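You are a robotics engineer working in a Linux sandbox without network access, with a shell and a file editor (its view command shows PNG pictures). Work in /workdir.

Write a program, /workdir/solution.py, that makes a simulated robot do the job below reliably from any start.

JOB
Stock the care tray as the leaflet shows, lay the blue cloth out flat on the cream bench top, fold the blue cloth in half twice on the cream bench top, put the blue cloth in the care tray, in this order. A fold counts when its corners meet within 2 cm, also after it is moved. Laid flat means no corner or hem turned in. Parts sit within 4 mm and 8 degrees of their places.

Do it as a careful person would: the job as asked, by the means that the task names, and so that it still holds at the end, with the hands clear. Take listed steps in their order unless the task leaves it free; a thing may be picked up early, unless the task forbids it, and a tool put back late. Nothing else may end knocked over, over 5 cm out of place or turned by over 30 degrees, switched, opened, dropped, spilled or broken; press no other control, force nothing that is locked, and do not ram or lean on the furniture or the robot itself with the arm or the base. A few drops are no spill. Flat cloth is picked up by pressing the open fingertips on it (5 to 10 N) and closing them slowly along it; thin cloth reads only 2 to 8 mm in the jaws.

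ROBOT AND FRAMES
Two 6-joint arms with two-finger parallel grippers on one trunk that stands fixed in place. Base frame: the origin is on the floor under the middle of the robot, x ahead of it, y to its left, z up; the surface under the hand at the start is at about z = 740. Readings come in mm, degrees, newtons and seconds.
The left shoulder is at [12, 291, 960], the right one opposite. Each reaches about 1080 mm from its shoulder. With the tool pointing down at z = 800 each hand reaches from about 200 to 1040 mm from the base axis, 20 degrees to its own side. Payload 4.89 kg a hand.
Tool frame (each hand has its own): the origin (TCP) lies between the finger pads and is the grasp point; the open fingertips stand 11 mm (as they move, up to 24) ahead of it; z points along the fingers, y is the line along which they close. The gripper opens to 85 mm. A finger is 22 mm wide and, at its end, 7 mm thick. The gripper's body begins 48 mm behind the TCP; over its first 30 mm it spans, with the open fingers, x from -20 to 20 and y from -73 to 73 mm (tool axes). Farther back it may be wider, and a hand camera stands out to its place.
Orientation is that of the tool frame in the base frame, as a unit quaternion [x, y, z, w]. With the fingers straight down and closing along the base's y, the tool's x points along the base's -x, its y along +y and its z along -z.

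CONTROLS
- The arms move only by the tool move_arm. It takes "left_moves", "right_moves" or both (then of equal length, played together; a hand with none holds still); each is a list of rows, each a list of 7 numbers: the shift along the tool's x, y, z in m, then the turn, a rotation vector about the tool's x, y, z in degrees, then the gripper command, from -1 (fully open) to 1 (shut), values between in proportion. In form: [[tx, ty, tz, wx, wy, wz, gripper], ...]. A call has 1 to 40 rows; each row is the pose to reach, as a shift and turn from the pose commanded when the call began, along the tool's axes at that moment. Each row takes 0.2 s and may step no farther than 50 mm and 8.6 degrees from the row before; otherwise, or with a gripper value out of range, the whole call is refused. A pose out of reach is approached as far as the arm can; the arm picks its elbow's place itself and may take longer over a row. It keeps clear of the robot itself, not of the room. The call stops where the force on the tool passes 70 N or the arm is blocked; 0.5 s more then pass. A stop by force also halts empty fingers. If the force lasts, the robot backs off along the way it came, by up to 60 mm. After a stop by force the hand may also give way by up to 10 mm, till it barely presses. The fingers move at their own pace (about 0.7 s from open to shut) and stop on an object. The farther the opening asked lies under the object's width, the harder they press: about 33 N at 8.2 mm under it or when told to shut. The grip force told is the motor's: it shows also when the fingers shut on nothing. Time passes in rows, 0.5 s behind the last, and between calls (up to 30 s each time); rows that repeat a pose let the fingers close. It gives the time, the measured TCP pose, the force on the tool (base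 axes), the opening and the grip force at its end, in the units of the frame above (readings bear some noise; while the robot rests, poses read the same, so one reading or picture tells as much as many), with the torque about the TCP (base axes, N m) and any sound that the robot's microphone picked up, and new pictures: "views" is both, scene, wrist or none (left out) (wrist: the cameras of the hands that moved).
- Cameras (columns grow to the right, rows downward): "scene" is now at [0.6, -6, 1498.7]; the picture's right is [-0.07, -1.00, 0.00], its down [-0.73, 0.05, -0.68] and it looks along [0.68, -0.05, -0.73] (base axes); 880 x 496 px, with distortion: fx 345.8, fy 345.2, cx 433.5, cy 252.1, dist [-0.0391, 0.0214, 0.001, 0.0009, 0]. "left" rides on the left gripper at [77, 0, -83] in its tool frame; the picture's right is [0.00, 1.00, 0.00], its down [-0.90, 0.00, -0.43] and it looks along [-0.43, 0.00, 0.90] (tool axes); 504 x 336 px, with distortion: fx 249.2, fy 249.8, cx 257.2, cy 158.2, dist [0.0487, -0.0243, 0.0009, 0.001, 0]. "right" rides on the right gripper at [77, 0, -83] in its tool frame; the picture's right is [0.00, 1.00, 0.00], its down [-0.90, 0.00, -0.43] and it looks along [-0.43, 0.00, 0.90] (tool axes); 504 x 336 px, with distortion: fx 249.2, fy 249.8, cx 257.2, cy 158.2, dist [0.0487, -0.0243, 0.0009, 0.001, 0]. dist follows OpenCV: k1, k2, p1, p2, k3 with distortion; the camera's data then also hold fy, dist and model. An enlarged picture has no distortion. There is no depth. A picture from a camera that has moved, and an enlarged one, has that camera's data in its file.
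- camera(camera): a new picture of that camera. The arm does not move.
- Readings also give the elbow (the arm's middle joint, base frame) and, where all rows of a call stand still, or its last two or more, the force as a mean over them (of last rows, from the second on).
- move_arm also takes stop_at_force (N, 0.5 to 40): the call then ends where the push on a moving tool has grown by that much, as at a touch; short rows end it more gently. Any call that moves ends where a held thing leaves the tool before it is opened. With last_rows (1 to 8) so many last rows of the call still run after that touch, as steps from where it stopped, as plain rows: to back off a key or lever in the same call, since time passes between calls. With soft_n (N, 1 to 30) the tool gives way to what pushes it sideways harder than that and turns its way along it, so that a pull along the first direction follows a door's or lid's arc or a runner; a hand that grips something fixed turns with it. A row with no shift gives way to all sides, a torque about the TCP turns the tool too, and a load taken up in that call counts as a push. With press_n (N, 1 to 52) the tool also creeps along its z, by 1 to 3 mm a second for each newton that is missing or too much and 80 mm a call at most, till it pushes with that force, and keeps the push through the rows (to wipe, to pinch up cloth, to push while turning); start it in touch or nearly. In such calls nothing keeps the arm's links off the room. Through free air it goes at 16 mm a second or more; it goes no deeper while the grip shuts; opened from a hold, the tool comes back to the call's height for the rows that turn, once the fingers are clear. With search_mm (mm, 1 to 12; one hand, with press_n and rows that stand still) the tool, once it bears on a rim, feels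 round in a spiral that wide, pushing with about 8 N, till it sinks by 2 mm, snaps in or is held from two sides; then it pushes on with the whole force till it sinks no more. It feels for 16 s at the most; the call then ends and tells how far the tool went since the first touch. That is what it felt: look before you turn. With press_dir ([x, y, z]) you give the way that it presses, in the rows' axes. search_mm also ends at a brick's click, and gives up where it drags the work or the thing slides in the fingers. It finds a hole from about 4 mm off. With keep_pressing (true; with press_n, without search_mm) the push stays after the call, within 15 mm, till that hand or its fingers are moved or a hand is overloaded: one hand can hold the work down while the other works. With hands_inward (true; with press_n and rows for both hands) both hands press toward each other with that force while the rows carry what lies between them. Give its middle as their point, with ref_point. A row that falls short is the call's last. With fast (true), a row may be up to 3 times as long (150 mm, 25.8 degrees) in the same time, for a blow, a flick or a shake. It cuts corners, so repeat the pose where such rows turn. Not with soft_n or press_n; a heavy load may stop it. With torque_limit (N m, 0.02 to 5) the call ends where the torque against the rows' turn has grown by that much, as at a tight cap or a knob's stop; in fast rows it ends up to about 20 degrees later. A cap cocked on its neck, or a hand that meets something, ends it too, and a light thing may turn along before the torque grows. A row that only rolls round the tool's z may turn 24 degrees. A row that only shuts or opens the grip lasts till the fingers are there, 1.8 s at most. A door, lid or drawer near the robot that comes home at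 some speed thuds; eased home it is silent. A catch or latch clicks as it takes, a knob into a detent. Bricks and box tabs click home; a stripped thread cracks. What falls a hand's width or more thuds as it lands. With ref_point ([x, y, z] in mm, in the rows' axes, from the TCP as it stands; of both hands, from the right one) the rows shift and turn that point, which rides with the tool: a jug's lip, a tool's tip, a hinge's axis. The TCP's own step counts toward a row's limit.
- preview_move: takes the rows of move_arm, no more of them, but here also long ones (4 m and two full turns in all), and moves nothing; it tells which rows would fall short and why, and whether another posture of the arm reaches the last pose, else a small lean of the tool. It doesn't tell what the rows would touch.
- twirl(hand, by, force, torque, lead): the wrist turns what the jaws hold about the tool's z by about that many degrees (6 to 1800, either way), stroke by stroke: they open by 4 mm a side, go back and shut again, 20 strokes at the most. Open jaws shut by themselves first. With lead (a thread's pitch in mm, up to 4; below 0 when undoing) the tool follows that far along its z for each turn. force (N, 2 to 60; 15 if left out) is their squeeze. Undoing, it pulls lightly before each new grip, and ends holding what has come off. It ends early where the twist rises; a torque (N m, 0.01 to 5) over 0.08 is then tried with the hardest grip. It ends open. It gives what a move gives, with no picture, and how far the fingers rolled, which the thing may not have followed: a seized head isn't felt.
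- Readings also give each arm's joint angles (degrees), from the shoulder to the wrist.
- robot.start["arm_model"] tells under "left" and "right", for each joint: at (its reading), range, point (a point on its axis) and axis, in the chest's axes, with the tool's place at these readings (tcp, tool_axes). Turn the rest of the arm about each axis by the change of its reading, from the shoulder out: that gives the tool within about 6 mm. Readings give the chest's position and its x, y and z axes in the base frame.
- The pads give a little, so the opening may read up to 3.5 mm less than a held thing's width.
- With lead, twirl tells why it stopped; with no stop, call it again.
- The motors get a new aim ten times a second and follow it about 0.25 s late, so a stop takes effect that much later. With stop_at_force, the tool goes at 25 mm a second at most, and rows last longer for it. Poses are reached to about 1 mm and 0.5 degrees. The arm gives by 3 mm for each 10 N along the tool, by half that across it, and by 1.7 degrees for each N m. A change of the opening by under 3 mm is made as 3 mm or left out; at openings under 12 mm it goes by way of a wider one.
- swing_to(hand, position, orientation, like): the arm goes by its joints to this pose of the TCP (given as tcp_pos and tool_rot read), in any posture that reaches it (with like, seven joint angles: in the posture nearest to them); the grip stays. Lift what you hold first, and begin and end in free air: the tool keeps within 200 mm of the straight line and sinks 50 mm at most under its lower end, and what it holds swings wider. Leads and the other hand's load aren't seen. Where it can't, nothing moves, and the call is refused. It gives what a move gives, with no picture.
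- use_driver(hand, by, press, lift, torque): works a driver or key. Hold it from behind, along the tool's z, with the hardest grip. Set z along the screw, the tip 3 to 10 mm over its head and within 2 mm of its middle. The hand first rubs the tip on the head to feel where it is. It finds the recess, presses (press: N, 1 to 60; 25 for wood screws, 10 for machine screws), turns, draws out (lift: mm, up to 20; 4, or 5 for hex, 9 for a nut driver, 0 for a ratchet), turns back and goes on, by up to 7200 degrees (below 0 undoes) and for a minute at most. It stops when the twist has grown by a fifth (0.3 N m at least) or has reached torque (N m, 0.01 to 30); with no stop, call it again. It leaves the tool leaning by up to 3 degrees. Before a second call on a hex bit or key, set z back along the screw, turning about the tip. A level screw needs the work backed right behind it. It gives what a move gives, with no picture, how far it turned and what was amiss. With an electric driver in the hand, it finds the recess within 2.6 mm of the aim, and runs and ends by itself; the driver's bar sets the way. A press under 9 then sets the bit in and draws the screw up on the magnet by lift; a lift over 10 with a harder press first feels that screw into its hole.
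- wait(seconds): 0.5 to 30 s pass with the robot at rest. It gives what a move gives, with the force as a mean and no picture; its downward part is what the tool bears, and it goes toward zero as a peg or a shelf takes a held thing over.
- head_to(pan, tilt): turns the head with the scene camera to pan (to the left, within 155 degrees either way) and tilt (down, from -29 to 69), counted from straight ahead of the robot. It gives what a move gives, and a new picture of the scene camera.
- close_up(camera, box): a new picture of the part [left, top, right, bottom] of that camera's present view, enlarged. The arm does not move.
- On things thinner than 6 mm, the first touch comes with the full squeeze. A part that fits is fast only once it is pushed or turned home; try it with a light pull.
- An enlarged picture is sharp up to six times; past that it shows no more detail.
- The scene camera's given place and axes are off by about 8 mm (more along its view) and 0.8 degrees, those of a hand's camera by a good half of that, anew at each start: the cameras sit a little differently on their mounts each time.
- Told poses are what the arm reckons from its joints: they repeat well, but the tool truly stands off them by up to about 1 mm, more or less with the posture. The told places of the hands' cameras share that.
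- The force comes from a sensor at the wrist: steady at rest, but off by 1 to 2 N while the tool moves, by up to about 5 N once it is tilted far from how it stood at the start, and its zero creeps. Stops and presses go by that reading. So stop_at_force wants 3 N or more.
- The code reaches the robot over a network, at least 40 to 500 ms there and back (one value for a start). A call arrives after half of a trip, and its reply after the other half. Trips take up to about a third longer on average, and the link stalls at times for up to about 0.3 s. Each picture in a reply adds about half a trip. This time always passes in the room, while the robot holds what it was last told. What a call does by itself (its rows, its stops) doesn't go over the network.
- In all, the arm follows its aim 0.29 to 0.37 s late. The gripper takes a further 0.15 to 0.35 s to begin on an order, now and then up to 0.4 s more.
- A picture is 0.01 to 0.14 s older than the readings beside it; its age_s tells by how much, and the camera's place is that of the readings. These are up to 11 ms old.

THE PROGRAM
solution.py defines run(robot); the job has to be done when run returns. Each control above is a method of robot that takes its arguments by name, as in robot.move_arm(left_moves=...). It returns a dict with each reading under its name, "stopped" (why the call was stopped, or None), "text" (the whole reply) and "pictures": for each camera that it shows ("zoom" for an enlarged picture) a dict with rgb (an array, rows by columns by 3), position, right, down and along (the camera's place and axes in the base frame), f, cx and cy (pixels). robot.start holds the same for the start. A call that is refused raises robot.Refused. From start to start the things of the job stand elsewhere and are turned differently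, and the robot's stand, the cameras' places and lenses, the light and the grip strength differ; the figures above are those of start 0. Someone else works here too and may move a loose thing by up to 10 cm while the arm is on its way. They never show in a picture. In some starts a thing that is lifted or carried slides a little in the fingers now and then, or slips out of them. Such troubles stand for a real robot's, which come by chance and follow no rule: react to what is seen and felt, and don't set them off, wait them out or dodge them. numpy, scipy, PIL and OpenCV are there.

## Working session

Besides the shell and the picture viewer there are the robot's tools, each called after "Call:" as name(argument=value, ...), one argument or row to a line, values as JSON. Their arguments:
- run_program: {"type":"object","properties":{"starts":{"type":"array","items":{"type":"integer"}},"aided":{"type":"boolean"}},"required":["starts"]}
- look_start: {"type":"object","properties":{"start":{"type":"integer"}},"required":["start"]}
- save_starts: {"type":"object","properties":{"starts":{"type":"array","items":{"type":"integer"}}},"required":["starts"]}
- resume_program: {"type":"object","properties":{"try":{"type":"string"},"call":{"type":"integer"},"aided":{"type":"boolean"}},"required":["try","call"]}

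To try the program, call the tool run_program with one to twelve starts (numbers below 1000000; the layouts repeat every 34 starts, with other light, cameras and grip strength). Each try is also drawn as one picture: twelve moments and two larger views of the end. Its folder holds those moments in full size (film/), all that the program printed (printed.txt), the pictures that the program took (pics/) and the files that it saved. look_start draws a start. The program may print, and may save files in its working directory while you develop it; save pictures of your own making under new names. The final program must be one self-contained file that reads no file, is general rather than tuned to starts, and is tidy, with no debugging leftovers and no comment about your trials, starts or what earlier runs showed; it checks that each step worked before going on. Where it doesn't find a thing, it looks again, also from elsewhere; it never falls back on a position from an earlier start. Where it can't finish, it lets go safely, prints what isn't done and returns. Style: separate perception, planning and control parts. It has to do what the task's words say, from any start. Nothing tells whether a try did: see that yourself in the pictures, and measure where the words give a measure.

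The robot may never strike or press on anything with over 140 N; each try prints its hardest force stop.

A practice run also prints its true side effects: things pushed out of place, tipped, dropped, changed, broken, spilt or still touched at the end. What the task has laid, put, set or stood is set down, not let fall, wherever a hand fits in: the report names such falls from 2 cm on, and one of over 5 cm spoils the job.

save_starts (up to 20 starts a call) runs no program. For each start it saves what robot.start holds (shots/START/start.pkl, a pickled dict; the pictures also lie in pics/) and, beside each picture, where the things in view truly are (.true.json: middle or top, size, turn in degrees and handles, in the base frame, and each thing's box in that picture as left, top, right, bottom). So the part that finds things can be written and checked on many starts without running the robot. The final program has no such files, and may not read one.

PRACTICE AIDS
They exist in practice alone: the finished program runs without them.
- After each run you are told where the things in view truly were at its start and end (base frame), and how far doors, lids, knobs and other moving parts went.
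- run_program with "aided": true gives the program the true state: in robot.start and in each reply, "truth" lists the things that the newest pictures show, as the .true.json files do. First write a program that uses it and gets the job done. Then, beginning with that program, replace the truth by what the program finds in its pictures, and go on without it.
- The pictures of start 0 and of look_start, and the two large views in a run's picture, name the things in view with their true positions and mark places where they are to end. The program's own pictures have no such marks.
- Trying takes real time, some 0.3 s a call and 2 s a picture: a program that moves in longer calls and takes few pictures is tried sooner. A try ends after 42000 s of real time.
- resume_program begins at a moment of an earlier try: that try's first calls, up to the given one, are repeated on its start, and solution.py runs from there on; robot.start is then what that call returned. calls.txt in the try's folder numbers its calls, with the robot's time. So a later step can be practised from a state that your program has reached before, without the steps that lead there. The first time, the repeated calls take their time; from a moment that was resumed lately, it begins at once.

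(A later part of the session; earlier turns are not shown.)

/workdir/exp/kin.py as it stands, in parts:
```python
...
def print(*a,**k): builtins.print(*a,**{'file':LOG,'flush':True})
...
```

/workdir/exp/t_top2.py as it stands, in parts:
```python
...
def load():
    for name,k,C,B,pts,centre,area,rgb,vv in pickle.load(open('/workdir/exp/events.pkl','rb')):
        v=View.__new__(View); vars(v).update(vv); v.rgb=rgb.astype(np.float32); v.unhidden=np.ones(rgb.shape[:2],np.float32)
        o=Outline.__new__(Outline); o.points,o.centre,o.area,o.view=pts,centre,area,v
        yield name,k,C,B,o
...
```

View /workdir/v/a.png

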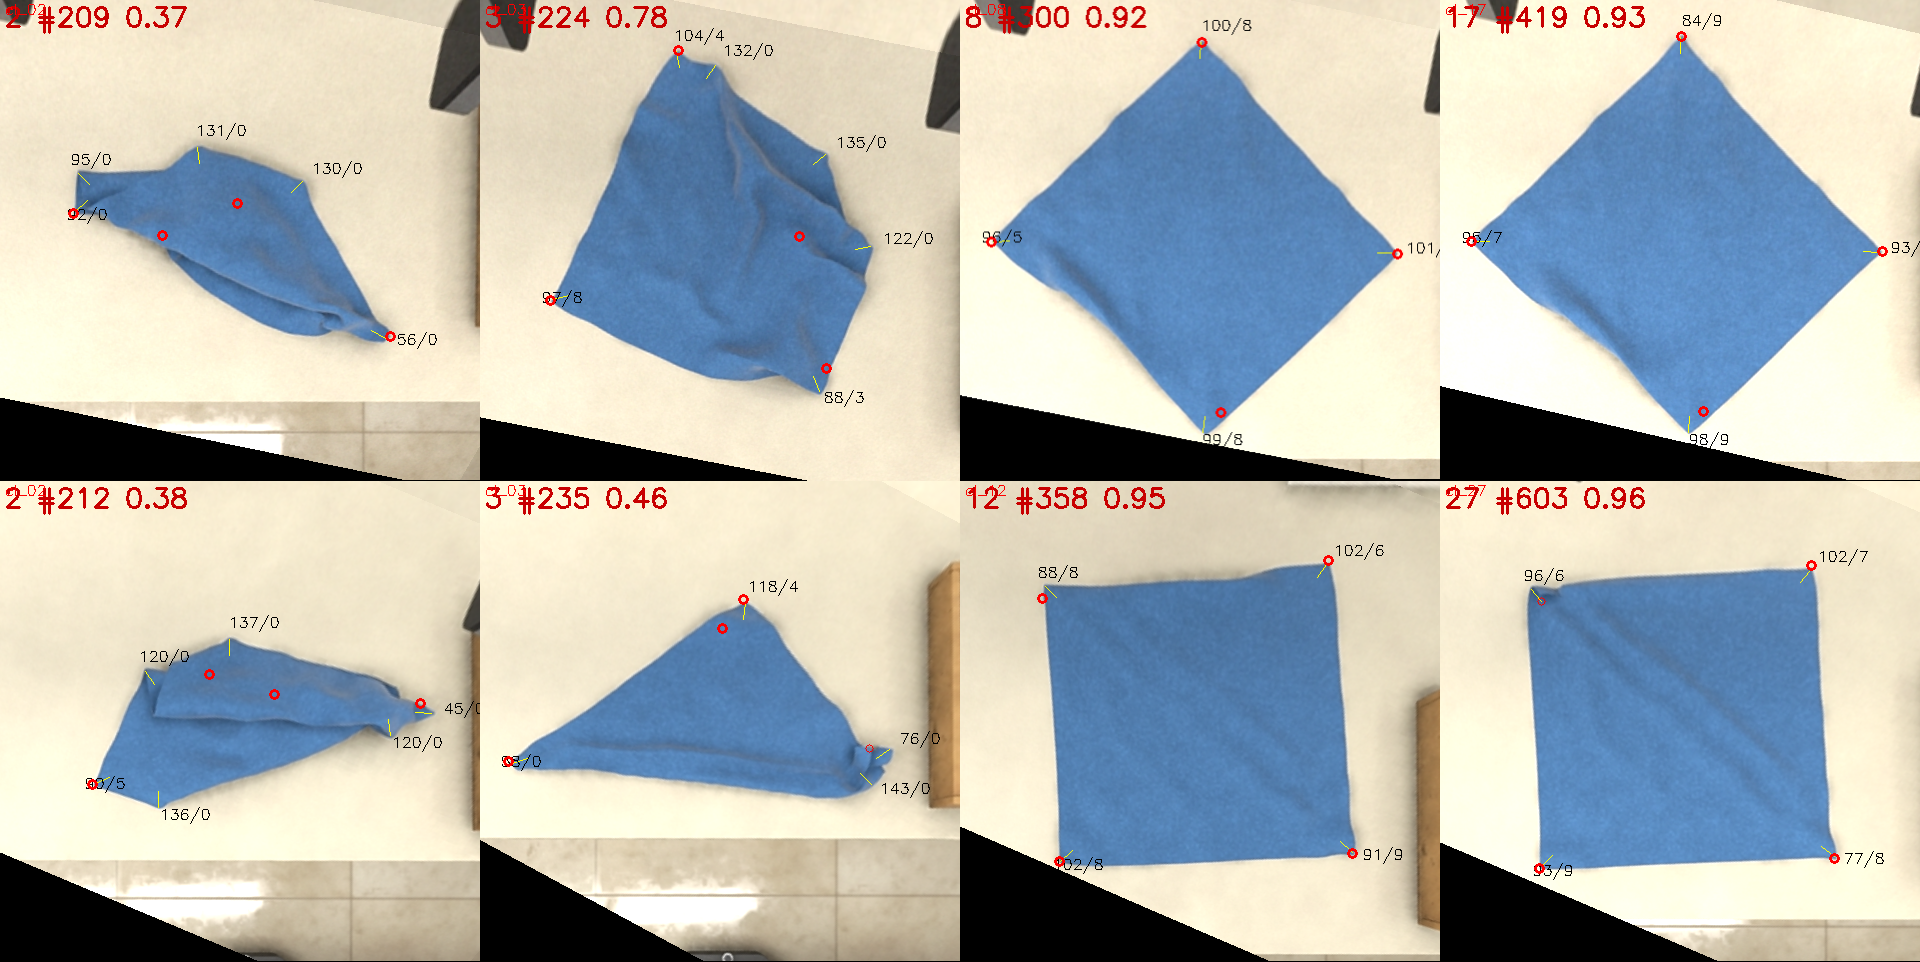

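```bash
cd /workdir && head -30 runs/096_start129/log.txt | cut -c1-200; grep -n "agrees" runs/096_start129/log.txt | awk '{printf "%s:%s/%s ", $2,$5,$6}'; echo; grep -n "agrees" runs/096_start128/log.txt | awk '{printf "%s:%s/%s ", $2,$5,$6}'; echo; cat src/c_view.py src/d_room.py
```

```text
    6 #4 leaflet 0.77
   53 #47 leaflet 0.80
   61 #52 measure worktop oil bottle 0.89 ([865.1,-63.6,740.1] [0.,0.,1.]) [0.2,2.6,0.1]
   61 #52   from 202.3 338.0 0.14
   63 #55 measure worktop oil bottle 0.78 ([864.2,-61.2,740.1] [-0.,0.,1.]) [-0.9,4.9,0.1]
   63 #55   from 267.4 48.0 0.51
   67 #58 measure worktop oil bottle 0.80 ([865.5,-65.5,740.] [-0.,-0.,1.]) [0.4,0.4,0.]
   67 #58   from 139.8 61.0 10.8
   67 #58 label 61.0 60.0
   69 #61 measure worktop oil bottle 0.76 ([865.4,-63.3,740.1] [0.,0.,1.]) [0.4,2.8,0.1]
   78 #65 grip 38.4 30.3
   84 #75 tray 0.32 [-0.7,0.7,0.] 94.6 ([0.2,2.3,-20.] 94.0)
   89 #78    STOP stopped in row 10 (right hand): the force on the tool changed by as much as was asked; the commanded pose now lies on the row's line, as far along as 
   89 #78 down [0.1,0.4,-0.3] [0.1,-0.2,0.5]
   96 #85 measure wood soap bottle 0.87 ([703.3,-323.,740.1] [0.,0.,1.]) [0.4,1.1,0.1]
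   96 #85   from 188.1 266.0 11.9
   96 #85 label 266.0 266.0
  100 #88 measure wood soap bottle 0.78 ([703.9,-324.2,740.2] [-0.,-0.,1.]) [0.9,-0.3,0.2]
  107 #92 grip 30.8 30.2
  114 #102 tray 0.30 [-0.1,-0.2,0.] 95.0 ([0.8,2.1,-20.] 94.0)
  120 #105    STOP stopped in row 10 (right hand): the force on the tool changed by as much as was asked; the commanded pose now lies on the row's line, as far along as 
  120 #105 down [0.2,-0.3,0.1] [0.6,0.1,0.3]
  126 #112 measure beeswax jar 0.68 ([882.1,-272.3,740.] [0.,0.,1.]) [1.1,1.7,0.]
  126 #112   from 190.1 111.0 11.9
  126 #112 label 111.0 111.0
  130 #115 measure beeswax jar 0.60 ([879.8,-272.7,740.] [0.,0.,1.]) [-1.2,1.4,0.]
  136 #119 BUMP beeswax jar since 118 [-2.,0.,0.] 1.00
  136 #119 grip 47.1 34.9
  143 #129 tray 0.19 [1.2,0.5,0.] 94.2 ([0.4,2.5,-20.] 94.0)
  148 #132    STOP stopped in row 10 (right hand): the force on the tool changed by as much as was asked; the commanded pose now lies on the row's line, as far along as 
371:5/156 397:26/142 422:2/102 448:0/104 491:20/123 518:14/194 540:37/116 557:43/116 575:43/116 593:42/115 610:43/117 669:40/150 695:11/160 721:42/153 746:41/162 795:4/191 822:9/179 843:66/207 860:42/134 877:30/127 900:9/181 921:64/208 938:32/127 960:6/183 981:59/201 1564:31/157 1592:18/183 1622:19/172 1651:14/171 1675:18/200 1697:18/113 
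385:0/109 412:0/119 436:0/118 460:0/128 495:0/218 521:0/101 546:0/128 570:0/87 594:0/95 644:0/176 668:0/171 690:0/132 712:0/130 735:0/128 757:0/128 779:0/126 816:0/146 834:0/189 854:0/211 899:0/147 923:3/198 945:0/326 984:22/174 1008:9/160 1028:0/209 


# ======================================================================================
# Perception
# ======================================================================================

class View:
    """A picture with its camera. mount corrects the told camera: turn, then shift, in its own axes."""

    def __init__(self, picture, camera, mount):
        self.camera = camera
        self.rgb = np.asarray(picture["rgb"], np.float32)
        self.told = Pose(np.array(picture["position"], float),
                         np.column_stack([picture["right"], picture["down"], picture["along"]]))
        self.focal = np.array([picture["f"], picture.get("fy", picture["f"])], float)
        self.middle = np.array([picture["cx"], picture["cy"]], float)
        self.dist = np.array(picture["dist"], float) if picture.get("dist") is not None else np.zeros(5)
        self.size = np.array(self.rgb.shape[1::-1])
        self.unhidden = np.ones(self.rgb.shape[:2], np.float32)
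        self.remount(mount)

    def hide(self, spheres):
        """Marks the parts of the picture that show the robot, given as spheres."""
        for *centre, radius in spheres:
            depth = (centre - self.eye) @ self.axes[:, 2]
            if depth > max(3 * radius, 0.5 * norm(centre - self.eye)):
                size = (radius + 3) * self.focal[0] / depth
                cv2.circle(self.unhidden, tuple(int(value) for value in self.project(centre)), int(size), 0, -1)
        return self

    def remount(self, mount):
        self.eye = self.told.p + self.told.R @ mount[3:]
        self.axes = self.told.R @ rotation(mount[:3])

    def project(self, points):
        local = (np.asarray(points, float) - self.eye) @ self.axes
        depth = np.maximum(local[..., 2], 1.0)
        x, y = local[..., 0] / depth, local[..., 1] / depth
        if self.dist.any():
            k1, k2, p1, p2, k3 = self.dist
            r = np.minimum(x * x + y * y, 3.0)
            gain = 1 + r * (k1 + r * (k2 + r * k3))
            x, y = (x * gain + 2 * p1 * x * y + p2 * (r + 2 * x * x),
                    y * gain + p1 * (r + 2 * y * y) + 2 * p2 * x * y)
        return np.stack([x, y], -1) * self.focal + self.middle

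    def rays(self, pixels):
        flat = (np.asarray(pixels, float).reshape(-1, 2) - self.middle) / self.focal
        if self.dist.any():
            flat = cv2.undistortPoints(flat[:, None], np.eye(3), self.dist)[:, 0]
        return np.column_stack([flat, np.ones(len(flat))]) @ self.axes.T

    def onto(self, pixels, z):
        """Where the rays through the pixels meet the level plane at z."""
        rays = self.rays(pixels)
        return self.eye + rays * ((z - self.eye[2]) / rays[:, 2])[:, None]

    def _read(self, layer, points, outside):
        pixels = self.project(points).astype(np.float32)
        sheet = pixels.reshape(-1, pixels.shape[-2], 2) if pixels.ndim > 1 else pixels.reshape(1, 1, 2)
        seen = cv2.remap(layer, sheet, None, cv2.INTER_LINEAR, borderValue=(outside,) * 3)
        return seen.reshape(pixels.shape[:-1] + layer.shape[2:])

    def colours(self, points):
        """Colours seen at an array of points, NaN outside the picture."""
        return self._read(self.rgb, points, np.nan)

    def shows(self, points):
        return self._read(self.unhidden, points, 0.0) > 0.5


class Plan:
    """A level grid for redrawing pictures as seen from above: rows run along x, columns along y."""

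    def __init__(self, low, high, z, step):
        self.low, self.z, self.step = np.array(low[:2], float), z, step
        x, y = np.arange(low[0], high[0], step), np.arange(low[1], high[1], step)
        self.points = np.stack(np.broadcast_arrays(x[:, None], y[None, :], float(z)), -1)

    @classmethod
    def around(cls, centre, half, z, step):
        return cls(np.array(centre[:2]) - half, np.array(centre[:2]) + half, z, step)

    def place(self, cells):
        cells = np.asarray(cells, float)
        return np.concatenate([self.low + cells * self.step, np.full(cells.shape[:-1] + (1,), self.z)], -1)

    def cell(self, points):
        return (np.asarray(points, float)[..., :2] - self.low) / self.step

    def read(self, layer, points, outside=0.0):
        cells = np.moveaxis(self.cell(points), -1, 0)
        return ndimage.map_coordinates(np.asarray(layer, np.float32), cells, order=1, cval=outside)


def tones(rgb):
    return np.log(rgb + 8.0)


def find_edges(view, points, outward, reach, brighter_outside=False):
    """The clearest change of colour within reach of each point, along its outward direction.

    Returns the pixels and the heights of the steps found there; 0 where nothing is seen."""
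    pace = min(0.25, reach / 12)
    shifts = np.arange(-reach - 1.0, reach + 1.0 + pace / 2, pace)
    profile = tones(view.colours(points[:, None] + shifts[:, None] * outward[:, None]))
    slope = ndimage.gaussian_filter1d(profile, 0.45 / pace, axis=1, order=1, mode="nearest") / pace
    steps = slope.mean(2) if brighter_outside else np.sqrt((slope ** 2).mean(2))
    steps = np.nan_to_num(steps)
    rows = np.arange(len(points))
    best = np.argmax(steps * np.exp(-0.5 * (shifts / reach) ** 2), 1).clip(1, len(shifts) - 2)
    before, peak, after = steps[rows, best - 1], steps[rows, best], steps[rows, best + 1]
    between = np.clip(0.5 * (after - before) / np.maximum(2 * peak - before - after, 1e-6), -1, 1)
    found = points + (shifts[best] + between * pace)[:, None] * outward
    return view.project(found), np.where(np.isnan(profile).any((1, 2)), 0.0, peak)


def robust_step(design, offsets, weights, trust, moved, tolerances):
    """The change of parameters that explains most of the offsets; trust holds moved plus the change near zero."""
    change = np.zeros(len(trust))
    for tolerance in tolerances:
        scale = np.sqrt(weights) / (1 + ((offsets - design @ change) / tolerance) ** 2)
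        change = np.linalg.lstsq(np.vstack([design * scale[:, None], np.diag(trust)]),
                                 np.r_[offsets * scale, -moved * trust], rcond=None)[0]
    return change


# Colours against the bench top: log brightness, log red/green, log blue/green, and their spreads.
COLOURS = {
    "bench": ((0.0, 0.0, 0.0), (0.30, 0.03, 0.04)),
    "wood": ((-0.55, 0.22, -0.29), (0.40, 0.06, 0.09)),
    "brown": ((-1.15, 0.37, -0.32), (0.26, 0.07, 0.11)),
    "black": ((-1.35, 0.01, 0.04), (0.28, 0.06, 0.08)),
    "green": ((-0.90, -0.48, -0.20), (0.30, 0.15, 0.10)),
    "white": ((-0.20, -0.015, 0.05), (0.35, 0.04, 0.04)),
    "gold": ((-0.68, 0.18, -0.62), (0.30, 0.05, 0.12)),
    "red": ((-0.98, 0.65, -0.05), (0.28, 0.11, 0.09)),
}


def bench_colour(view):
    """The colour that most of the brighter things at the bench's height have."""
    seen = view.colours(Plan((600, -400), (950, 600), BENCH_Z, 8).points).reshape(-1, 3)
    seen = seen[~np.isnan(seen[:, 0])]
    return np.median(seen[seen.sum(1) >= np.median(seen.sum(1))], 0)


def bench_colour_in(view, known):
    """The known colour of the bench, at the brightness that it has in this view."""
    shade = shades(view.rgb[::4, ::4], known).reshape(-1, 3)
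    bare = shade[(abs(shade[:, 1]) < 0.04) & (abs(shade[:, 2]) < 0.05) & (abs(shade[:, 0]) < 0.5)]
    if len(bare) < 0.08 * len(shade):
        return known
    return known * math.exp(np.percentile(bare[:, 0], 65))


def shades(rgb, bench):
    """Brightness and two colour ratios, against the bench's colour."""
    t = tones(rgb) - tones(bench)
    return np.stack([t.mean(-1), t[..., 0] - t[..., 1], t[..., 2] - t[..., 1]], -1)


def likeness(shade, colour):
    middle, spread = COLOURS[colour]
    return np.nan_to_num(np.exp(-0.5 * (((shade - middle) / spread) ** 2).sum(-1) / 1.5))


def best_placing(plan, layers, yaws, allowed=None):
    """Slides and turns a pattern over the plan. layers: pairs of a map and the pattern's points on it.

    Returns the best mean of the maps under the points, with its place and yaw."""
    best = (-np.inf, None, None)
    for yaw in yaws:
        axes = np.array([heading(yaw)[:2], heading(yaw + 90)[:2]])
        total = 0
        for layer, pattern in layers:
            cells = np.rint(np.asarray(pattern, float) @ axes / plan.step).astype(int)
            half = np.abs(cells).max()
            kernel = np.zeros((2 * half + 1,) * 2, np.float32)
            np.add.at(kernel, tuple((cells + half).T), 1.0 / len(cells) / len(layers))
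            total = total + cv2.filter2D(layer.astype(np.float32), -1, kernel, borderType=cv2.BORDER_CONSTANT)
        if allowed is not None:
            total = np.where(allowed, total, -np.inf)
        cell = np.unravel_index(np.argmax(total), total.shape)
        if total[cell] > best[0]:
            best = (float(total[cell]), plan.place(cell), yaw)
    return best


def patch(us, vs):
    return np.array(list(itertools.product(us, vs)), float)


def find_bench(view):
    """The bench top, from the steps in brightness at its front edge and at its two ends."""
    plan = Plan((300, -1100), (1100, 1300), BENCH_Z, 2.0)
    light = tones(view.colours(plan.points)).mean(-1)
    rise = np.nan_to_num(ndimage.gaussian_filter(light, (1.2, 3), order=(1, 0))).clip(0, 0.03)
    xs, ys = np.arange(380.0, 720.0), np.arange(-350.0, 550.0, 10)
    slopes = np.radians(np.arange(-6, 6.1, 0.25))
    lines = np.array([plan.read(rise, np.stack(np.broadcast_arrays(xs[:, None] - slope * ys, ys), -1)).mean(1)
                      for slope in slopes])
    row, column = np.unravel_index(np.argmax(lines), lines.shape)
    line = lines[row]
    peaks = [i for i in range(column, min(column + 30, len(xs) - 1))
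             if line[i] >= max(line[i - 1], line[i + 1], 0.3 * line[column])]
    front = Placed((xs[max(peaks)], 0, BENCH_Z), math.degrees(slopes[row]))
    sideways = np.nan_to_num(ndimage.gaussian_filter(light, (3, 2), order=(0, 1))).clip(-0.03, 0.03)
    vs = np.arange(-1000.0, 1250.0, 2)
    strips = front.centre + np.arange(20, 300, 10)[:, None, None] * front.axes[0] + vs[:, None] * front.axes[1]
    steps = plan.read(sideways, strips).mean(0)
    span = int(BENCH_WIDTH / 2)
    right, left = steps[:-span], -steps[span:]
    near = np.argmax(ndimage.maximum_filter1d(right, 21) + ndimage.maximum_filter1d(left, 21) + 0.1 * (right + left))
    window = slice(max(near - 20, 0), near + 21)
    ends = [vs[window][np.argmax(side[window])] for side in (right, left)]
    return Bench(front.point(0, np.mean(ends) + BENCH_WIDTH / 2), front.yaw)


def sight_edge(view, bench, reference, near):
    """Points of the bench's front edge round a place, as a close view shows them."""
    across = bench.local(near)[1] + np.arange(-240.0, 241.0, 8)
    points = bench.centre + across[:, None] * bench.axes[1]
    inward = np.tile(bench.axes[0], (len(points), 1))
    pixels, steps = find_edges(view, points, inward, 12, True)
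    found = view.onto(pixels, BENCH_Z)
    bare = likeness(shades(view.colours(found + 6 * inward), reference), "bench") > 0.2
    return found[bare & (steps > 0.02) & view.shows(points)]


def refine_bench(bench, points):
    """The bench with its front edge on the line that most of the points lie on.

    They come from many views, between which the joints and glints on the floor shift."""
    u, v, _ = bench.local(points).T
    lines = itertools.product(np.arange(-12, 12.1, 0.5), np.radians(np.arange(-1, 1.01, 0.1)))
    close = max((abs(u - offset - slope * v) < 1.2 for offset, slope in lines), key=np.sum)
    if close.sum() < 40:
        return bench
    middle, way = fit_line(points[close], 1.0)
    way = way * np.sign(way @ bench.axes[1])
    return Bench(middle + way * (way @ (bench.centre - middle)), bearing(way) - 90)


def find_leaflet(view, bench, reference):
    """The leaflet, from the pattern of its brown pictures, or None."""
    shade = shades(view.rgb, reference)
    brown = (shade[..., 1] - shade[..., 2]).clip(0, 0.6)
    local, pattern = Leaflet.pattern()
    middle, yaw = bench.point(500, 0), bench.yaw
    for span, step, turns, blur, every in (((200, 520), 16.0, range(-24, 25, 12), 3.0, 3),
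                                           ((24, 24), 4.0, np.arange(-12, 12.1, 1.5), 1.0, 1)):
        smooth = cv2.GaussianBlur(brown.astype(np.float32), (0, 0), blur)
        feet = Plan(middle[:2] - span, middle[:2] + span, BENCH_Z, step).points.reshape(-1, 3)
        model, best = unit(pattern[::every] - pattern[::every].mean()), []
        for turn in turns:
            pixels = view.project(feet[:, None] + local[::every] @ Placed(middle, yaw + turn).axes)
            seen = cv2.remap(smooth, pixels.astype(np.float32), None, cv2.INTER_LINEAR)
            scores = seen @ model / (np.linalg.norm(seen - seen.mean(1, keepdims=True), axis=1) + 0.3)
            best.append((scores.max(), feet[np.argmax(scores)], yaw + turn))
        score, middle, yaw = max(best, key=lambda match: match[0])
    note("leaflet", score)
    return Leaflet(middle, yaw) if score > 0.4 else None


def spot_tray(view, bench, reference):
    """The tray's rough place, as a wooden oblong; which end holds the block is left open."""
    plan = Plan(bench.point(-40, -BENCH_WIDTH / 2), bench.point(620, BENCH_WIDTH / 2), BENCH_Z + 25, 5.0)
    wood = (likeness(shades(view.colours(plan.points), reference), "wood") > 0.2) * 1.0
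    (u, v), step = Tray.HALF, 10
    inside = patch(np.arange(5 - u, u, step), np.arange(5 - v, v, step))
    around = np.vstack([patch((-u - 20, u + 20), np.arange(-v, v, step)),
                        patch(np.arange(-u, u, step), (-v - 25, v + 25))])
    score, place, yaw = best_placing(plan, ((wood, inside), (1 - wood, around)), np.arange(0, 180, 3),
                                     bench.inset(plan.points) > 60)
    return Tray(at(place, BENCH_Z), yaw) if score > 0.7 else None


def tray_border(inset, height):
    """Points round the tray in its own axes."""
    u, v = np.array(Tray.HALF) - inset
    flat = np.vstack([patch((-u, u), np.linspace(-100, 100, 14)), patch(np.linspace(-140, 140, 20), (-v, v))])
    return np.column_stack([flat, [height] * len(flat)])


def tray_unmoved(view, reference, tray):
    """Whether the view, as far as it goes, shows no bench just inside the tray's border and no wood just outside it."""
    def shown(inset, height, colour):
        points = tray.centre + tray_border(inset, height) @ tray.axes
        return view.shows(points) & (likeness(shades(view.colours(points), reference), colour) > 0.3)

    wrong = (shown(7, 33, "bench") | (shown(-14, 0, "wood") & shown(-14, Tray.RIM, "wood"))).sum()
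    if wrong: note("tray wrong", wrong)
    return wrong < 8


def match_border(view, reference, guess):
    """Moves the guess a little so that its border fits the wood in the view."""
    plan = Plan.around(guess.centre, 230, BENCH_Z, 1.5)
    wood = np.prod([likeness(shades(view.colours(plan.points + UP * height), reference), "wood") > 0.1
                    for height in (2, 36)], 0) * 1.0
    layers = [(layer, tray_border(inset, 0)[:, :2]) for layer, inset in ((wood, 2), (wood, 5), (1 - wood, -2), (1 - wood, -5))]
    near = np.linalg.norm((plan.points - guess.centre)[..., :2], axis=-1) < 25
    _, place, yaw = best_placing(plan, layers, guess.yaw + np.arange(-6, 6.1, 0.5), near)
    return Tray(at(place, BENCH_Z), yaw)


def match_holes(view, guess, empty, slack, turn):
    """Moves the guess by up to slack and turn so that the empty holes fall on dark discs."""
    plan = Plan.around(guess.centre, 190 + slack, guess.centre[2] + Tray.BLOCK_TOP, 1.0)
    light = tones(view.colours(plan.points)).mean(-1)
    light = np.where(np.isnan(light), np.nanmedian(light), light).astype(np.float32)
    layers = []
    for kind in empty:
        half = int(kind.radius) + 6
        radius = np.hypot(*np.mgrid[-half:half + 1, -half:half + 1]) - kind.radius - Tray.PLAY
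        inner, outer = (radius > -3.5) & (radius < -0.5), (radius > 0.5) & (radius < 3.5)
        kernel = (outer / outer.sum() - inner / inner.sum()).astype(np.float32)
        layers.append((cv2.filter2D(light, -1, kernel), [kind.hole]))
    near = np.linalg.norm((plan.points - guess.centre)[..., :2], axis=-1) <= slack
    score, place, yaw = best_placing(plan, layers, guess.yaw + np.arange(-turn, turn + 0.1, 1.0), near)
    return score, Tray(at(place, guess.centre[2]), yaw)


def fit_tray(views, guesses, empty, mounts, cameras=(), known=None):
    """Fits the tray's edges to the views, each with its own first guess, and the mounts of the named cameras.

    A known tray stays where it is. Returns the tray, the mounts and the share of the edges that were found."""
    local, outward, rims = Tray.outline(empty)
    first = guesses[0]

    def unpack(x):
        fitted = dict(mounts, **{camera: x[3 + 6 * i:9 + 6 * i] for i, camera in enumerate(cameras)})
        for view in views:
            view.remount(fitted[view.camera])
        return (known or Tray(first.centre + at(x), first.yaw + x[2])), fitted

    def misses(x, seen):
        tray, _ = unpack(x)
        parts = []
        for view, (chosen, pixels) in zip(views, seen):
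            found = tray.local(view.onto(pixels, tray.centre[2] + local[chosen, 2]))
            parts.append(((found - local[chosen]) * outward[chosen]).sum(1) * np.where(rims[chosen], 1.0, 0.5))
        return np.concatenate(parts)

    trust = np.r_[1e-3, 1e-3, 1e-3, np.tile([1, 1, 1, 0.12, 0.12, 0.12], len(cameras))]
    x = np.concatenate([np.zeros(3)] + [mounts[camera] for camera in cameras])
    for round_, reach in enumerate((3.5, 3.0, 2.0, 1.5)):
        tray, _ = unpack(x)
        seen = []
        for view, guess in zip(views, guesses):
            model = guess if round_ == 0 else tray
            points, directions = model.centre + local @ model.axes, outward @ model.axes
            pixels, steps = np.zeros((len(local), 2)), np.zeros(len(local))
            for part, darker_inside in ((rims, True), (~rims, False)):
                if part.any():
                    pixels[part], steps[part] = find_edges(view, points[part], directions[part], reach, darker_inside)
            seen.append((steps > 0.03, pixels[steps > 0.03]))
        offsets = misses(x, seen)
        design = np.column_stack([(misses(x + step, seen) - offsets) / 0.01 for step in 0.01 * np.eye(len(x))])
        x = x + robust_step(design, -offsets, 1.0, trust, x, (20.0, 2.0, 1.0, 0.5, 0.4, 0.4))
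    close = int((abs(misses(x, seen)) < 0.6).sum())
    return (*unpack(x), close / (len(local) * len(views)))
```

```bash
cd /workdir && sed -n 1,175p src/p_stock.py
```

```text
# ======================================================================================
# The steps of the job
# ======================================================================================

class Survey:
    """Finds the things and keeps the world up to date."""

    def __init__(self, control):
        self.control, self.world, self.references = control, control.world, {}
        self.rough_bench, self.edge_points = None, []

    def reference(self, view):
        if view.camera not in self.references:
            self.references[view.camera] = bench_colour(view)
        return bench_colour_in(view, self.references[view.camera])

    def first_look(self):
        control, world = self.control, self.world
        control.rest()
        world.bench = find_bench(control.turn_head((720, 0, BENCH_Z)))
        view = control.turn_head(world.bench.point(250, -100))
        world.leaflet = find_leaflet(view, world.bench, self.reference(view))
        self.find_tray()
        self.calibrate()
        view = control.look("scene")
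        world.bench = find_bench(view)
        world.leaflet = find_leaflet(view, world.bench, self.reference(view))

    def find_tray(self):
        """From the head, and from other angles of the head if it is not seen at once."""
        control, world = self.control, self.world
        for aside in (None, -300, 300):
            view = control.look("scene") if aside is None else control.turn_head(world.bench.point(250, aside))
            rough = spot_tray(view, world.bench, self.reference(view))
            if rough is None:
                continue
            close = control.enlarge(view, rough.centre, 200)
            if not world.empty_holes():
                yaw = rough.yaw if abs(wrap(rough.yaw - world.tray.yaw)) < 90 else rough.yaw + 180
                world.tray = Tray(rough.centre, yaw)
                return
            score, tray = max((match_holes(close, Tray(rough.centre, rough.yaw + turn), world.empty_holes(), 25, 7)
                               for turn in (0, 180)), key=lambda match: match[0])
            if score > 0.3:
                world.tray = fit_tray([close], [tray], world.empty_holes(), control.mounts)[0]
                return
        raise Trouble("the care tray was not found")

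    def calibrate(self):
        """Finds how the cameras sit on their mounts from several views of the tray."""
        control, world = self.control, self.world
        tray, views, guesses = world.tray, [], []
        corners = [tray.point(u, v, 35) for u in (-155, 155) for v in (-112, 112)]
        for hand in HANDS:
            arm = control.arms[hand]
            target = tray.point(45, 0, 35)
            facing = bearing(target - arm.base)
            for turn, distance, sight in ((-85, 290, (-18, 0)), (-40, 400, (-15, 20)), (0, 250, (-18, 0)),
                                          (0, 430, (-30, 0)), (40, 400, (-15, -20)), (85, 290, (-18, 0))):
                pose = arm.viewpoint(target, distance, facing + turn, sight)
                if pose is None or pose.p[2] < BENCH_Z + 150 or control.travel(hand, pose, FULL_OPENING):
                    continue
                whole = control.look(hand)
                view = control.enlarge(whole, corners, 12)
                score, guess = match_holes(view, tray, LEAFLET_ORDER, 40, 4)
                if score > 0.3:
                    views.append(view)
                    guesses.append(guess)
                if distance > 420 or hand not in self.references:
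                    self.references[hand] = bench_colour(whole)
            control.rest([hand])
        cameras = [hand for hand in HANDS if sum(view.camera == hand for view in views) >= 2]
        if not cameras:
            raise Trouble("the hand cameras did not see the care tray")
        world.tray, control.mounts, _ = fit_tray(views, guesses, LEAFLET_ORDER, control.mounts, cameras)
        close = control.look_closely("scene", corners, 20)
        guess = match_holes(close, tray, LEAFLET_ORDER, 25, 4)[1]
        control.mounts = fit_tray([close], [guess], LEAFLET_ORDER, control.mounts, ["scene"], world.tray)[1]

    def spot_items(self, view, kinds, plan):
        """Notes those of the kinds that the view shows upright on the bench."""
        for kind in kinds:
            middles = self.world.resting_places(plan, kind) + UP * kind.height / 2
            score, item = spot_item([view], [self.reference(view)], kind, middles, [UP])
            if score > 0.5:
                self.world.items[kind] = item

    def find_items(self):
        """Looks over the bench round the tray from the head."""
        control, world = self.control, self.world
        whole = control.look("scene")
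        cloth = spot_cloth(whole, self.reference(whole), world.bench)
        world.heap = None if cloth is None else cloth[::15] + UP * 5
        middle = world.bench.local(world.tray.centre)[1]
        corners = [world.bench.point(u, middle + v, z) for u in (0, 560) for v in (-560, 260) for z in (0, 110)]
        view = control.enlarge(whole, corners)
        self.spot_items(view, world.empty_holes(), Plan(np.min(corners, 0), np.max(corners, 0), BENCH_Z, 3.5))

    def overlook(self, target, distance=380, sights=(-25, -5)):
        """Brings a hand's camera over the target. Returns that hand, or None."""
        control = self.control
        for hand in sorted(HANDS, key=lambda hand: apart(control.arms[hand].base, target)):
            arm = control.arms[hand]
            for sight in sights:
                pose = arm.viewpoint(target, distance, bearing(target - arm.base), (sight, 0))
                if pose:
                    control.rest([OTHER[hand]])
                    if not control.travel(hand, pose, FULL_OPENING):
                        return hand
        return None

    def search(self, kind, last_seen):
        """Looks for an item, in any posture: first where it was last, then all over the bench."""
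        world, tried, best = self.world, [], (0.55, None)
        across = world.bench.local(world.tray.centre)[1]
        targets = [world.bench.point(u, across + v) for v in (-270, 0, -500, 230) for u in (350, 140)]
        for target in ([] if last_seen is None else [at(last_seen, BENCH_Z)]) + targets:
            for middle in self.likely_places(kind, target):
                if best[0] < 0.68 and all(apart(middle, other) > 25 for other in tried):
                    tried.append(middle)
                    best = max(best, self.examine(kind, middle), key=lambda each: each[0])
            if best[0] >= 0.68:
                break
        if best[1]:
            world.items[kind] = best[1]
        return best[1]

    def likely_places(self, kind, target):
        """Up to three places round the target where a hand's camera sees something like the item."""
        hand = self.world.bench.inset(target) > -100 and self.overlook(target, sights=(-14, -28, -5))
        if not hand:
            return []
        view, middles = self.control.look(hand), []
        places = self.world.resting_places(Plan.around(target, 210, BENCH_Z, 3.5), kind, True)
        for _ in range(3):
            score, guess = max((spot_item([view], [self.reference(view)], kind, *posture)
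                                for posture in itertools.islice(postures(kind, places), 2)), key=lambda each: each[0])
            note("search", kind.name, score, guess and (guess.foot, guess.axis))
            if score < 0.2:
                break
            middles.append(middle_of(guess))
            places = places[np.hypot(*(places - middles[-1]).T[:2]) > 60]
        return middles

    def examine(self, kind, middle):
        """Looks at a place from three sides to tell how an item rests there. Returns the share of it seen, and the item."""
        control, world, hand = self.control, self.world, self.overlook(middle, 330, (-16, -28, -5))
        if not hand:
            return 0.0, None
        arm, views, found = control.arms[hand], [control.look_closely(hand, middle, 85)], [(0.0, 0.0, None)]
        for aside in (24, -24):
            pose = arm.viewpoint(middle, 330, bearing(middle - arm.base), (-16, aside))
            if pose and not control.travel(hand, pose, FULL_OPENING):
                views.append(control.look_closely(hand, middle, 85))
        references = [self.reference(view) for view in views]
        places = world.resting_places(Plan.around(middle, 45, BENCH_Z, 3.5), kind, True, -1e3)
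        sunk = next(postures(kind, world.seats_for(kind)))
        others = [other for other in world.standing() if other.kind is not kind]
        for posture, likelihood in zip([sunk, *postures(kind, places)], (1.0, 1.0, 1.0, 0.85)):
            score, rough = spot_item(views, references, kind, *posture)
            if score > 0.2:
                middles = Plan.around(middle_of(rough), 10, middle_of(rough)[2], 2.0).points.reshape(-1, 3)
                item, share = locate_item(views, references, world.tray, rough, middles)
                t = truth(kind.name); note("examine", len(views), score, share, item and (middle_of(item), bearing(item.axis), rise_of(item.axis)), t and item and (middle_of(item) - t["centre"], t["tilt"]))
                if item and all(item_distance(other, middle_of(item)) > 0 for other in others):
                    found.append((likelihood * (share + 0.3 * score), share, right_way_round(views, item)))
        return max(found, key=lambda each: each[0])[1:]

    def measure(self, hand, known, search, whole=None):
        """Measures an item within search of its known place. Returns the view, the item or None, and the share seen."""
        control, kind, middle = self.control, known.kind, middle_of(known)
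        view = control.enlarge(whole or control.look(hand), [known.foot, known.foot + known.axis * kind.height],
                               search + kind.radius)
```

```bash
cd /workdir && python3 - <<'E'
import pickle,glob,numpy as np
np.set_printoptions(precision=1,suppress=True,linewidth=200)
rows=[]
for f in sorted(glob.glob('runs/*/cal.pkl')):
    try: m=pickle.load(open(f,'rb'))[0]
    except Exception as e: continue
    rows.append((f.split('/')[1],m))
print(len(rows))
A=np.array([[m[c] for c in('left','right','scene')] for _,m in rows]); print(A.std(0))
for n,m in rows:
    if '129' in n or max(abs(m[c][:3]).max() for c in('left','right'))>1.5 or max(abs(m[c][3:]).max() for c in('left','right'))>14: print(n,m['left'],m['right'],m['scene'])
E
head -50 runs/096_start129/calls.txt | cut -c1-110; ls runs/096_start129/pics | head -70 | paste -sd' '; ls exp
```

```text
170
[[0.2 0.3 0.3 2.7 2.9 6.1]
 [0.3 0.3 0.3 2.7 2.8 5.2]
 [0.4 0.5 0.5 4.4 4.5 9.4]]
072_start39 [-0.2 -0.8 -0.  -3.2 -2.7 -2.4] [  0.2   0.1   0.3  -1.7  -4.9 -17.4] [  0.7   1.    0.3 -11.7   3.   -1.9]
077_start71 [ -0.5   0.1  -0.4  -1.4  -0.3 -13.5] [ 0.1  0.1 -0.  -2.2  2.2 15.1] [-0.4 -0.5 -0.3  7.7  4.1 -7.7]
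085_start71 [ -0.5   0.   -0.4  -1.   -0.1 -13.4] [ 0.1  0.1  0.  -2.1  2.1 15.2] [-0.3 -0.5 -0.2  7.2  4.5 -7.4]
096_start129 [0. 0. 0. 0. 0. 0.] [-0.3 -0.4 -0.   1.1 -1.7 -0.7] [-1.3 -0.6 -0.7  5.4  7.2 13. ]
1 1.1 s move_arm
2 3.5 s move_arm
3 4.8 s head_to
4 6.1 s head_to
5 6.6 s camera
6 7.0 s close_up
7 12.1 s move_arm
8 12.2 s camera
9 12.4 s close_up
10 15.0 s move_arm
11 15.1 s camera
12 15.3 s close_up
13 17.8 s move_arm
14 17.9 s camera
15 18.1 s close_up
16 20.3 s move_arm
17 20.4 s camera
18 20.6 s close_up
19 23.0 s move_arm
20 23.1 s camera
21 23.3 s close_up
22 25.8 s move_arm
23 25.9 s camera
24 26.1 s close_up
25 30.2 s move_arm
26 34.2 s move_arm
27 34.3 s camera
28 34.5 s close_up
29 37.1 s move_arm
30 37.2 s camera
31 37.4 s close_up
32 39.9 s move_arm
33 40.0 s camera
34 40.2 s close_up
35 42.4 s move_arm
36 42.5 s camera
37 42.7 s close_up
38 45.1 s move_arm
39 45.4 s camera
40 45.6 s close_up
41 48.3 s move_arm
42 48.4 s camera
43 48.6 s close_up
44 53.2 s move_arm
45 53.4 s camera
46 53.6 s close_up
47 54.2 s camera
48 54.8 s camera
49 54.9 s close_up
50 60.6 s move_arm
000_left.json 000_left.png 000_right.json 000_right.png 000_scene.json 000_scene.png 003_scene.json 003_scene.png 004_scene.json 004_scene.png 005_scene.json 005_scene.png 006_zoom.json 006_zoom.png 009_left.json 009_left.png 010_zoom.json 010_zoom.png 012_left.json 012_left.png 013_zoom.json 013_zoom.png 016_left.json 016_left.png 017_zoom.json 017_zoom.png 019_left.json 019_left.png 020_zoom.json 020_zoom.png 023_left.json 023_left.png 024_zoom.json 024_zoom.png 026_left.json 026_left.png 027_zoom.json 027_zoom.png 031_right.json 031_right.png 032_zoom.json 032_zoom.png 035_right.json 035_right.png 036_zoom.json 036_zoom.png 038_right.json 038_right.png 039_zoom.json 039_zoom.png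 042_right.json 042_right.png 043_zoom.json 043_zoom.png 045_right.json 045_right.png 046_zoom.json 046_zoom.png 049_right.json 049_right.png 050_zoom.json 050_zoom.png 052_scene.json 052_scene.png 053_zoom.json 053_zoom.png 054_scene.json 054_scene.png 055_scene.json 055_scene.png
_all.py
_pre.py
_x.py
base.py
c1.py
d1.py
d2.py
d3.py
d4.py
d5.py
d_head.py
e1.py
e2.py
e3.py
e4.py
e5.py
e6.py
e7.py
e8.py
events.pkl
f1.py
f2.py
f3.py
f4.py
f5.py
f6.py
f7.py
fall.pkl
fl.py
fl2.py
g1.py
g2.py
i1.py
kin.py
l1.py
lib.py
lib_spot.py
m1.py
m2.py
mk_spot.py
p2.py
p3.py
p4.py
pat1.py
peek.py
r1.py
r2.py
s.py
s1.py
score_1.py
score_2.py
spot.pkl
t_bias.py
t_bump.py
t_bump2.py
t_corner.py
t_ear.py
t_ear2.py
t_edge.py
t_edge2.py
t_exam.py
t_fall.py
t_fringe.py
t_label.py
t_label2.py
t_label3.py
t_label4.py
t_label5.py
t_looks.py
t_map.py
t_meet.py
t_meet2.py
t_meet3.py
t_peer.py
t_peer2.py
t_plan.py
t_plan2.py
t_raise.py
t_right.py
t_slide.py
t_spot.py
t_spot2.py
t_spot3.py
t_spread.py
t_stages.py
t_tilt.py
t_top.py
t_top2.py
t_top3.py
u1.py
u_head.py
w1.py
w2.py
worlds.pkl
worlds.py
x1.py
xl.py
```

```bash
cd /workdir && cat src/m_control.py; sed -n 60,150p src/b_things.py; ls runs/096_start129 | grep -v "^cl_" | paste -sd' '
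```

```text
# ======================================================================================
# Control
# ======================================================================================

class Control:
    """The robot's arms, grippers and cameras."""

    def __init__(self, robot, world):
        self.robot, self.world, self.state = robot, world, dict(robot.start)
        self.arms = {hand: Arm(hand, robot.start) for hand in HANDS}
        self.asked = {hand: min(self.opening(hand), FULL_OPENING) for hand in HANDS}
        self.loads = dict.fromkeys(HANDS)
        self.mounts = {camera: np.zeros(6) for camera in ("scene", *HANDS)}

    def call(self, control, **arguments):
        reply = getattr(self.robot, control)(**arguments)
        self.state.update(reply)
        return reply

    def pose(self, hand):
        return Pose(np.array(self.state[hand + "_tcp_pos"], float),
                    Rotation.from_quat(self.state[hand + "_tool_rot"]).as_matrix())

    def opening(self, hand):
        return float(self.state[hand + "_opening"])

    def force(self, hand):
        return np.array(self.state[hand + "_ft_force"], float)

    def carried(self, hand):
        load, pose = self.loads[hand], self.pose(hand)
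        return Item(load.kind, pose.p + pose.R @ load.foot, pose.R @ load.axis)

    def spheres(self, hand):
        return self.arms[hand].spheres(self.pose(hand), self.opening(hand))

    def _rows(self, hand, poses, openings):
        """Rows count from the commanded pose, which lies off the measured one by what the arm gives."""
        now, force = self.pose(hand), self.force(hand)
        give = (now.R.T @ force) * (0.15, 0.15, 0.3) if norm(force) > 3 else np.zeros(3)
        return [[*((now.R.T @ (pose.p - now.p) + give) / 1000).tolist(), *rotation_vector(now.R.T @ pose.R).tolist(),
                 1 - 2 * min(max(float(opening), 0.0), FULL_OPENING) / FULL_OPENING]
                for pose, opening in zip(poses, openings)]

    def play(self, paths, openings=None, **options):
        """Plays equally long lists of poses, by hand. Returns why the move stopped early, or None."""
        count = len(next(iter(paths.values())))
        openings = {hand: np.broadcast_to((openings or self.asked).get(hand, self.asked[hand]), count)
                    for hand in paths}
        for first in range(0, count, 40):
            part = slice(first, first + 40)
            reply = self.call("move_arm", **options, **{hand + "_moves": self._rows(hand, path[part], openings[hand][part])
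                                                        for hand, path in paths.items()})
            self.asked.update({hand: float(openings[hand][part][-1]) for hand in paths})
            if reply["stopped"]:
                return reply["stopped"]
            if not options and any(norm(self.pose(hand).p - path[part][-1].p) > 12 for hand, path in paths.items()):
                return "fell short"
        return None

    def move(self, stations, pace=45.0, openings=None, **options):
        """Moves the hands in step along straight lines through their stations."""
        paths = {hand: [self.pose(hand)] for hand in stations}
        for goals in zip(*stations.values()):
            count = max(self.arms[hand].steps_between(paths[hand][-1], goal, pace) for hand, goal in zip(stations, goals))
            for hand, goal in zip(stations, goals):
                paths[hand] += self.arms[hand].between(paths[hand][-1], goal, count)
        return self.play({hand: path[1:] for hand, path in paths.items()}, openings, **options)

    def lift(self, hands, height, pace=30.0):
        """Straight up, or as far as the arms reach."""
        goals = {}
        for hand in hands:
            now = self.pose(hand)
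            poses = [Pose(now.p + UP * height * share, now.R) for share in (1.0, 0.75, 0.5, 0.25)]
            goals[hand] = [next((pose for pose in poses if self.arms[hand].slack(pose) > 2), now)]
        return self.move(goals, pace)

    def grip(self, hands, opening, **options):
        return self.play({hand: [self.pose(hand)] for hand in hands}, dict.fromkeys(hands, opening), **options)

    def route(self, hand, goal, opening=None, pace=45.0):
        width = max(self.opening(hand), opening or 0.0)
        return plan_route(self.arms[hand], self.world, self.pose(hand), goal, width, self.spheres(OTHER[hand]),
                          self.loads[hand], pace)

    def travel(self, hand, goal, opening=None, pace=45.0):
        """Takes a hand to a pose in free air by a clear way. Returns why it did not get there, or None."""
        poses = self.route(hand, goal, opening, pace)
        if poses is None:
            return "no clear way"
        return self.play({hand: poses}, None if opening is None else {hand: opening})

    def rest(self, hands=HANDS):
        for hand in sorted(hands, key=lambda hand: -self.pose(hand).p[2]):
            goal, now = self.arms[hand].rest(), self.pose(hand)
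            if norm(now.p - goal.p) > 10:
                self.travel(hand, goal)

    def _view(self, picture, camera):
        return View(picture, camera, self.mounts[camera]).hide(np.vstack([self.spheres(hand) for hand in HANDS]))

    def turn_head(self, target):
        sight = np.asarray(target, float) - self.robot.start["pictures"]["scene"]["position"]
        reply = self.call("head_to", pan=bearing(sight), tilt=math.degrees(math.atan2(-sight[2], apart(sight, (0, 0)))))
        return self._view(reply["pictures"]["scene"], "scene")

    def look(self, camera):
        return self._view(self.call("camera", camera=camera)["pictures"][camera], camera)

    def enlarge(self, view, points, margin=0.0):
        """An enlarged picture of the part of the camera's present view that holds the points."""
        points = np.atleast_2d(points)
        pixels = view.project(points)
        pad = margin * view.focal[0] / max(((points - view.eye) @ view.axes[:, 2]).min(), 30.0)
        low = np.clip(pixels.min(0) - pad, 0, view.size - 24)
        high = np.clip(pixels.max(0) + pad, low + 24, view.size)
        reply = self.call("close_up", camera=view.camera, box=[int(value) for value in (*low, *high)])
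        return self._view(reply["pictures"]["zoom"], view.camera)

    def look_closely(self, camera, points, margin):
        return self.enlarge(self.look(camera), points, margin)
    def inset(self, points):
        """How far the points lie inside the top's edges."""
        local = self.local(points)
        return np.minimum(np.minimum(local[..., 0], BENCH_DEPTH - local[..., 0]),
                          BENCH_WIDTH / 2 - abs(local[..., 1]))

    def distance(self, points):
        return self.box_distance(points, (0, -BENCH_WIDTH, -BENCH_Z), (BENCH_DEPTH, BENCH_WIDTH, 0))


class Leaflet(Placed):
    """Placed by the middle of its foot; it leans back toward its yaw."""
    WIDTH, LEAN = 420.0, 27.0
    # Its pictures: across, up the sheet, half width, half height, and how brown they are.
    PICTURES = ((153, 190, 36, 16, 1.0), (51, 190, 36, 16, 0.5), (-51, 190, 36, 16, 0.5), (-153, 195, 48, 35, 0.55),
                (153, 70, 48, 33, 0.5), (51, 72, 46, 30, 0.5), (-51, 70, 36, 16, 1.0), (-153, 64, 45, 33, 1.1))

    @classmethod
    def pattern(cls):
        """Points of the sheet and round it in own axes, and how brown each is."""
        across, up = np.mgrid[-250:251:12.5, -20:290:12.5].reshape(2, -1)
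        brown = sum(shade * ((abs(across - v) <= width) & (abs(up - h) <= height))
                    for v, h, width, height, shade in cls.PICTURES)
        lean = math.radians(cls.LEAN)
        return np.column_stack([up * math.sin(lean), across, up * math.cos(lean)]), brown

    def distance(self, points):
        lean, local = math.radians(self.LEAN), self.local(points)
        before = local[..., 2] * math.sin(lean) - local[..., 0] * math.cos(lean)
        return np.maximum(before, self.box_distance(points, (0, -self.WIDTH / 2, -50), (200, self.WIDTH / 2, 275)))


class Tray(Placed):
    """u runs from the open compartment to the block with the holes."""
    HALF = (155.0, 112.0)
    WALL, RIM, BLOCK_TOP, FLOOR = 8.0, 40.0, 30.0, 6.0
    BLOCK_FROM, PLAY = 55.0, 1.0

    def hole(self, kind, height=BLOCK_TOP):
        return self.point(*kind.hole, height)

    def compartment(self):
        return self.point((self.BLOCK_FROM - self.HALF[0] + self.WALL) / 2, 0, self.FLOOR)

    def footprint_distance(self, points):
        return self.box_distance(points, (-self.HALF[0], -self.HALF[1], -1e3), (*self.HALF, 1e3))

    def holds(self, points):
        """Whether all the points lie over the compartment."""
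        return self.footprint_distance(points).max() < 2 - self.WALL and self.local(points)[:, 0].max() < self.BLOCK_FROM + 2

    def support(self, points):
        """Height over the bench of what lies under the points."""
        block = self.local(points)[..., 0] > self.BLOCK_FROM
        return np.where(self.footprint_distance(points) < 0, np.where(block, self.BLOCK_TOP, self.FLOOR), 0.0)

    def hides(self, points, eye):
        sights = (eye - points) / np.linalg.norm(eye - points, axis=1)[:, None]
        return self.distance(points + np.arange(0, 50, 6)[:, None, None] * sights).min(0) < 2

    def distance(self, points):
        (u, v), wall = self.HALF, self.WALL
        boxes = (((self.BLOCK_FROM, -v, -50), (u, v, self.BLOCK_TOP)), ((-u, -v, -50), (wall - u, v, self.RIM)),
                 ((-u, -v, -50), (self.BLOCK_FROM, wall - v, self.RIM)),
                 ((-u, v - wall, -50), (self.BLOCK_FROM, v, self.RIM)))
        return np.min([self.box_distance(points, *box) for box in boxes], 0)

    @classmethod
    def outline(cls, empty):
        """Points on the top edges in own axes, their outward directions, and which are rims of holes."""
        points, outward, rims = [], [], []
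        for kind in empty:
            rim = ring(np.array([*kind.hole, cls.BLOCK_TOP]), kind.radius + cls.PLAY, 32)
            points += list(rim[0])
            outward += list(rim[1])
            rims += [True] * 32
        (u, v), edges = cls.HALF, []
        for side in (-1, 1):
            for inset in (0, cls.WALL):
                edges.append(((25 - u, side * (v - inset), cls.RIM), (40, side * (v - inset), cls.RIM), (0, side, 0)))
            edges.append(((65, side * v, cls.BLOCK_TOP), (u - 10, side * v, cls.BLOCK_TOP), (0, side, 0)))
        edges += [((inset - u, 25 - v, cls.RIM), (inset - u, v - 25, cls.RIM), (-1, 0, 0)) for inset in (0, cls.WALL)]
        edges.append(((u, 10 - v, cls.BLOCK_TOP), (u, v - 10, cls.BLOCK_TOP), (1, 0, 0)))
        for first, last, direction in edges:
            points += list(np.linspace(first, last, 16))
            outward += [direction] * 16
            rims += [False] * 16
        return np.array(points), np.array(outward, float), np.array(rims)


CLOTH_SIDE = 290.0
cal.pkl calls.txt film film.png gap_22.pkl gap_25.pkl gap_26.pkl gap_29.pkl gap_31.pkl log.txt peer_01.pkl peer_02.pkl peer_03.pkl peer_04.pkl peer_05.pkl peer_06.pkl peer_07.pkl peer_08.pkl peer_09.pkl peer_10.pkl pics printed.txt solution.py
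```

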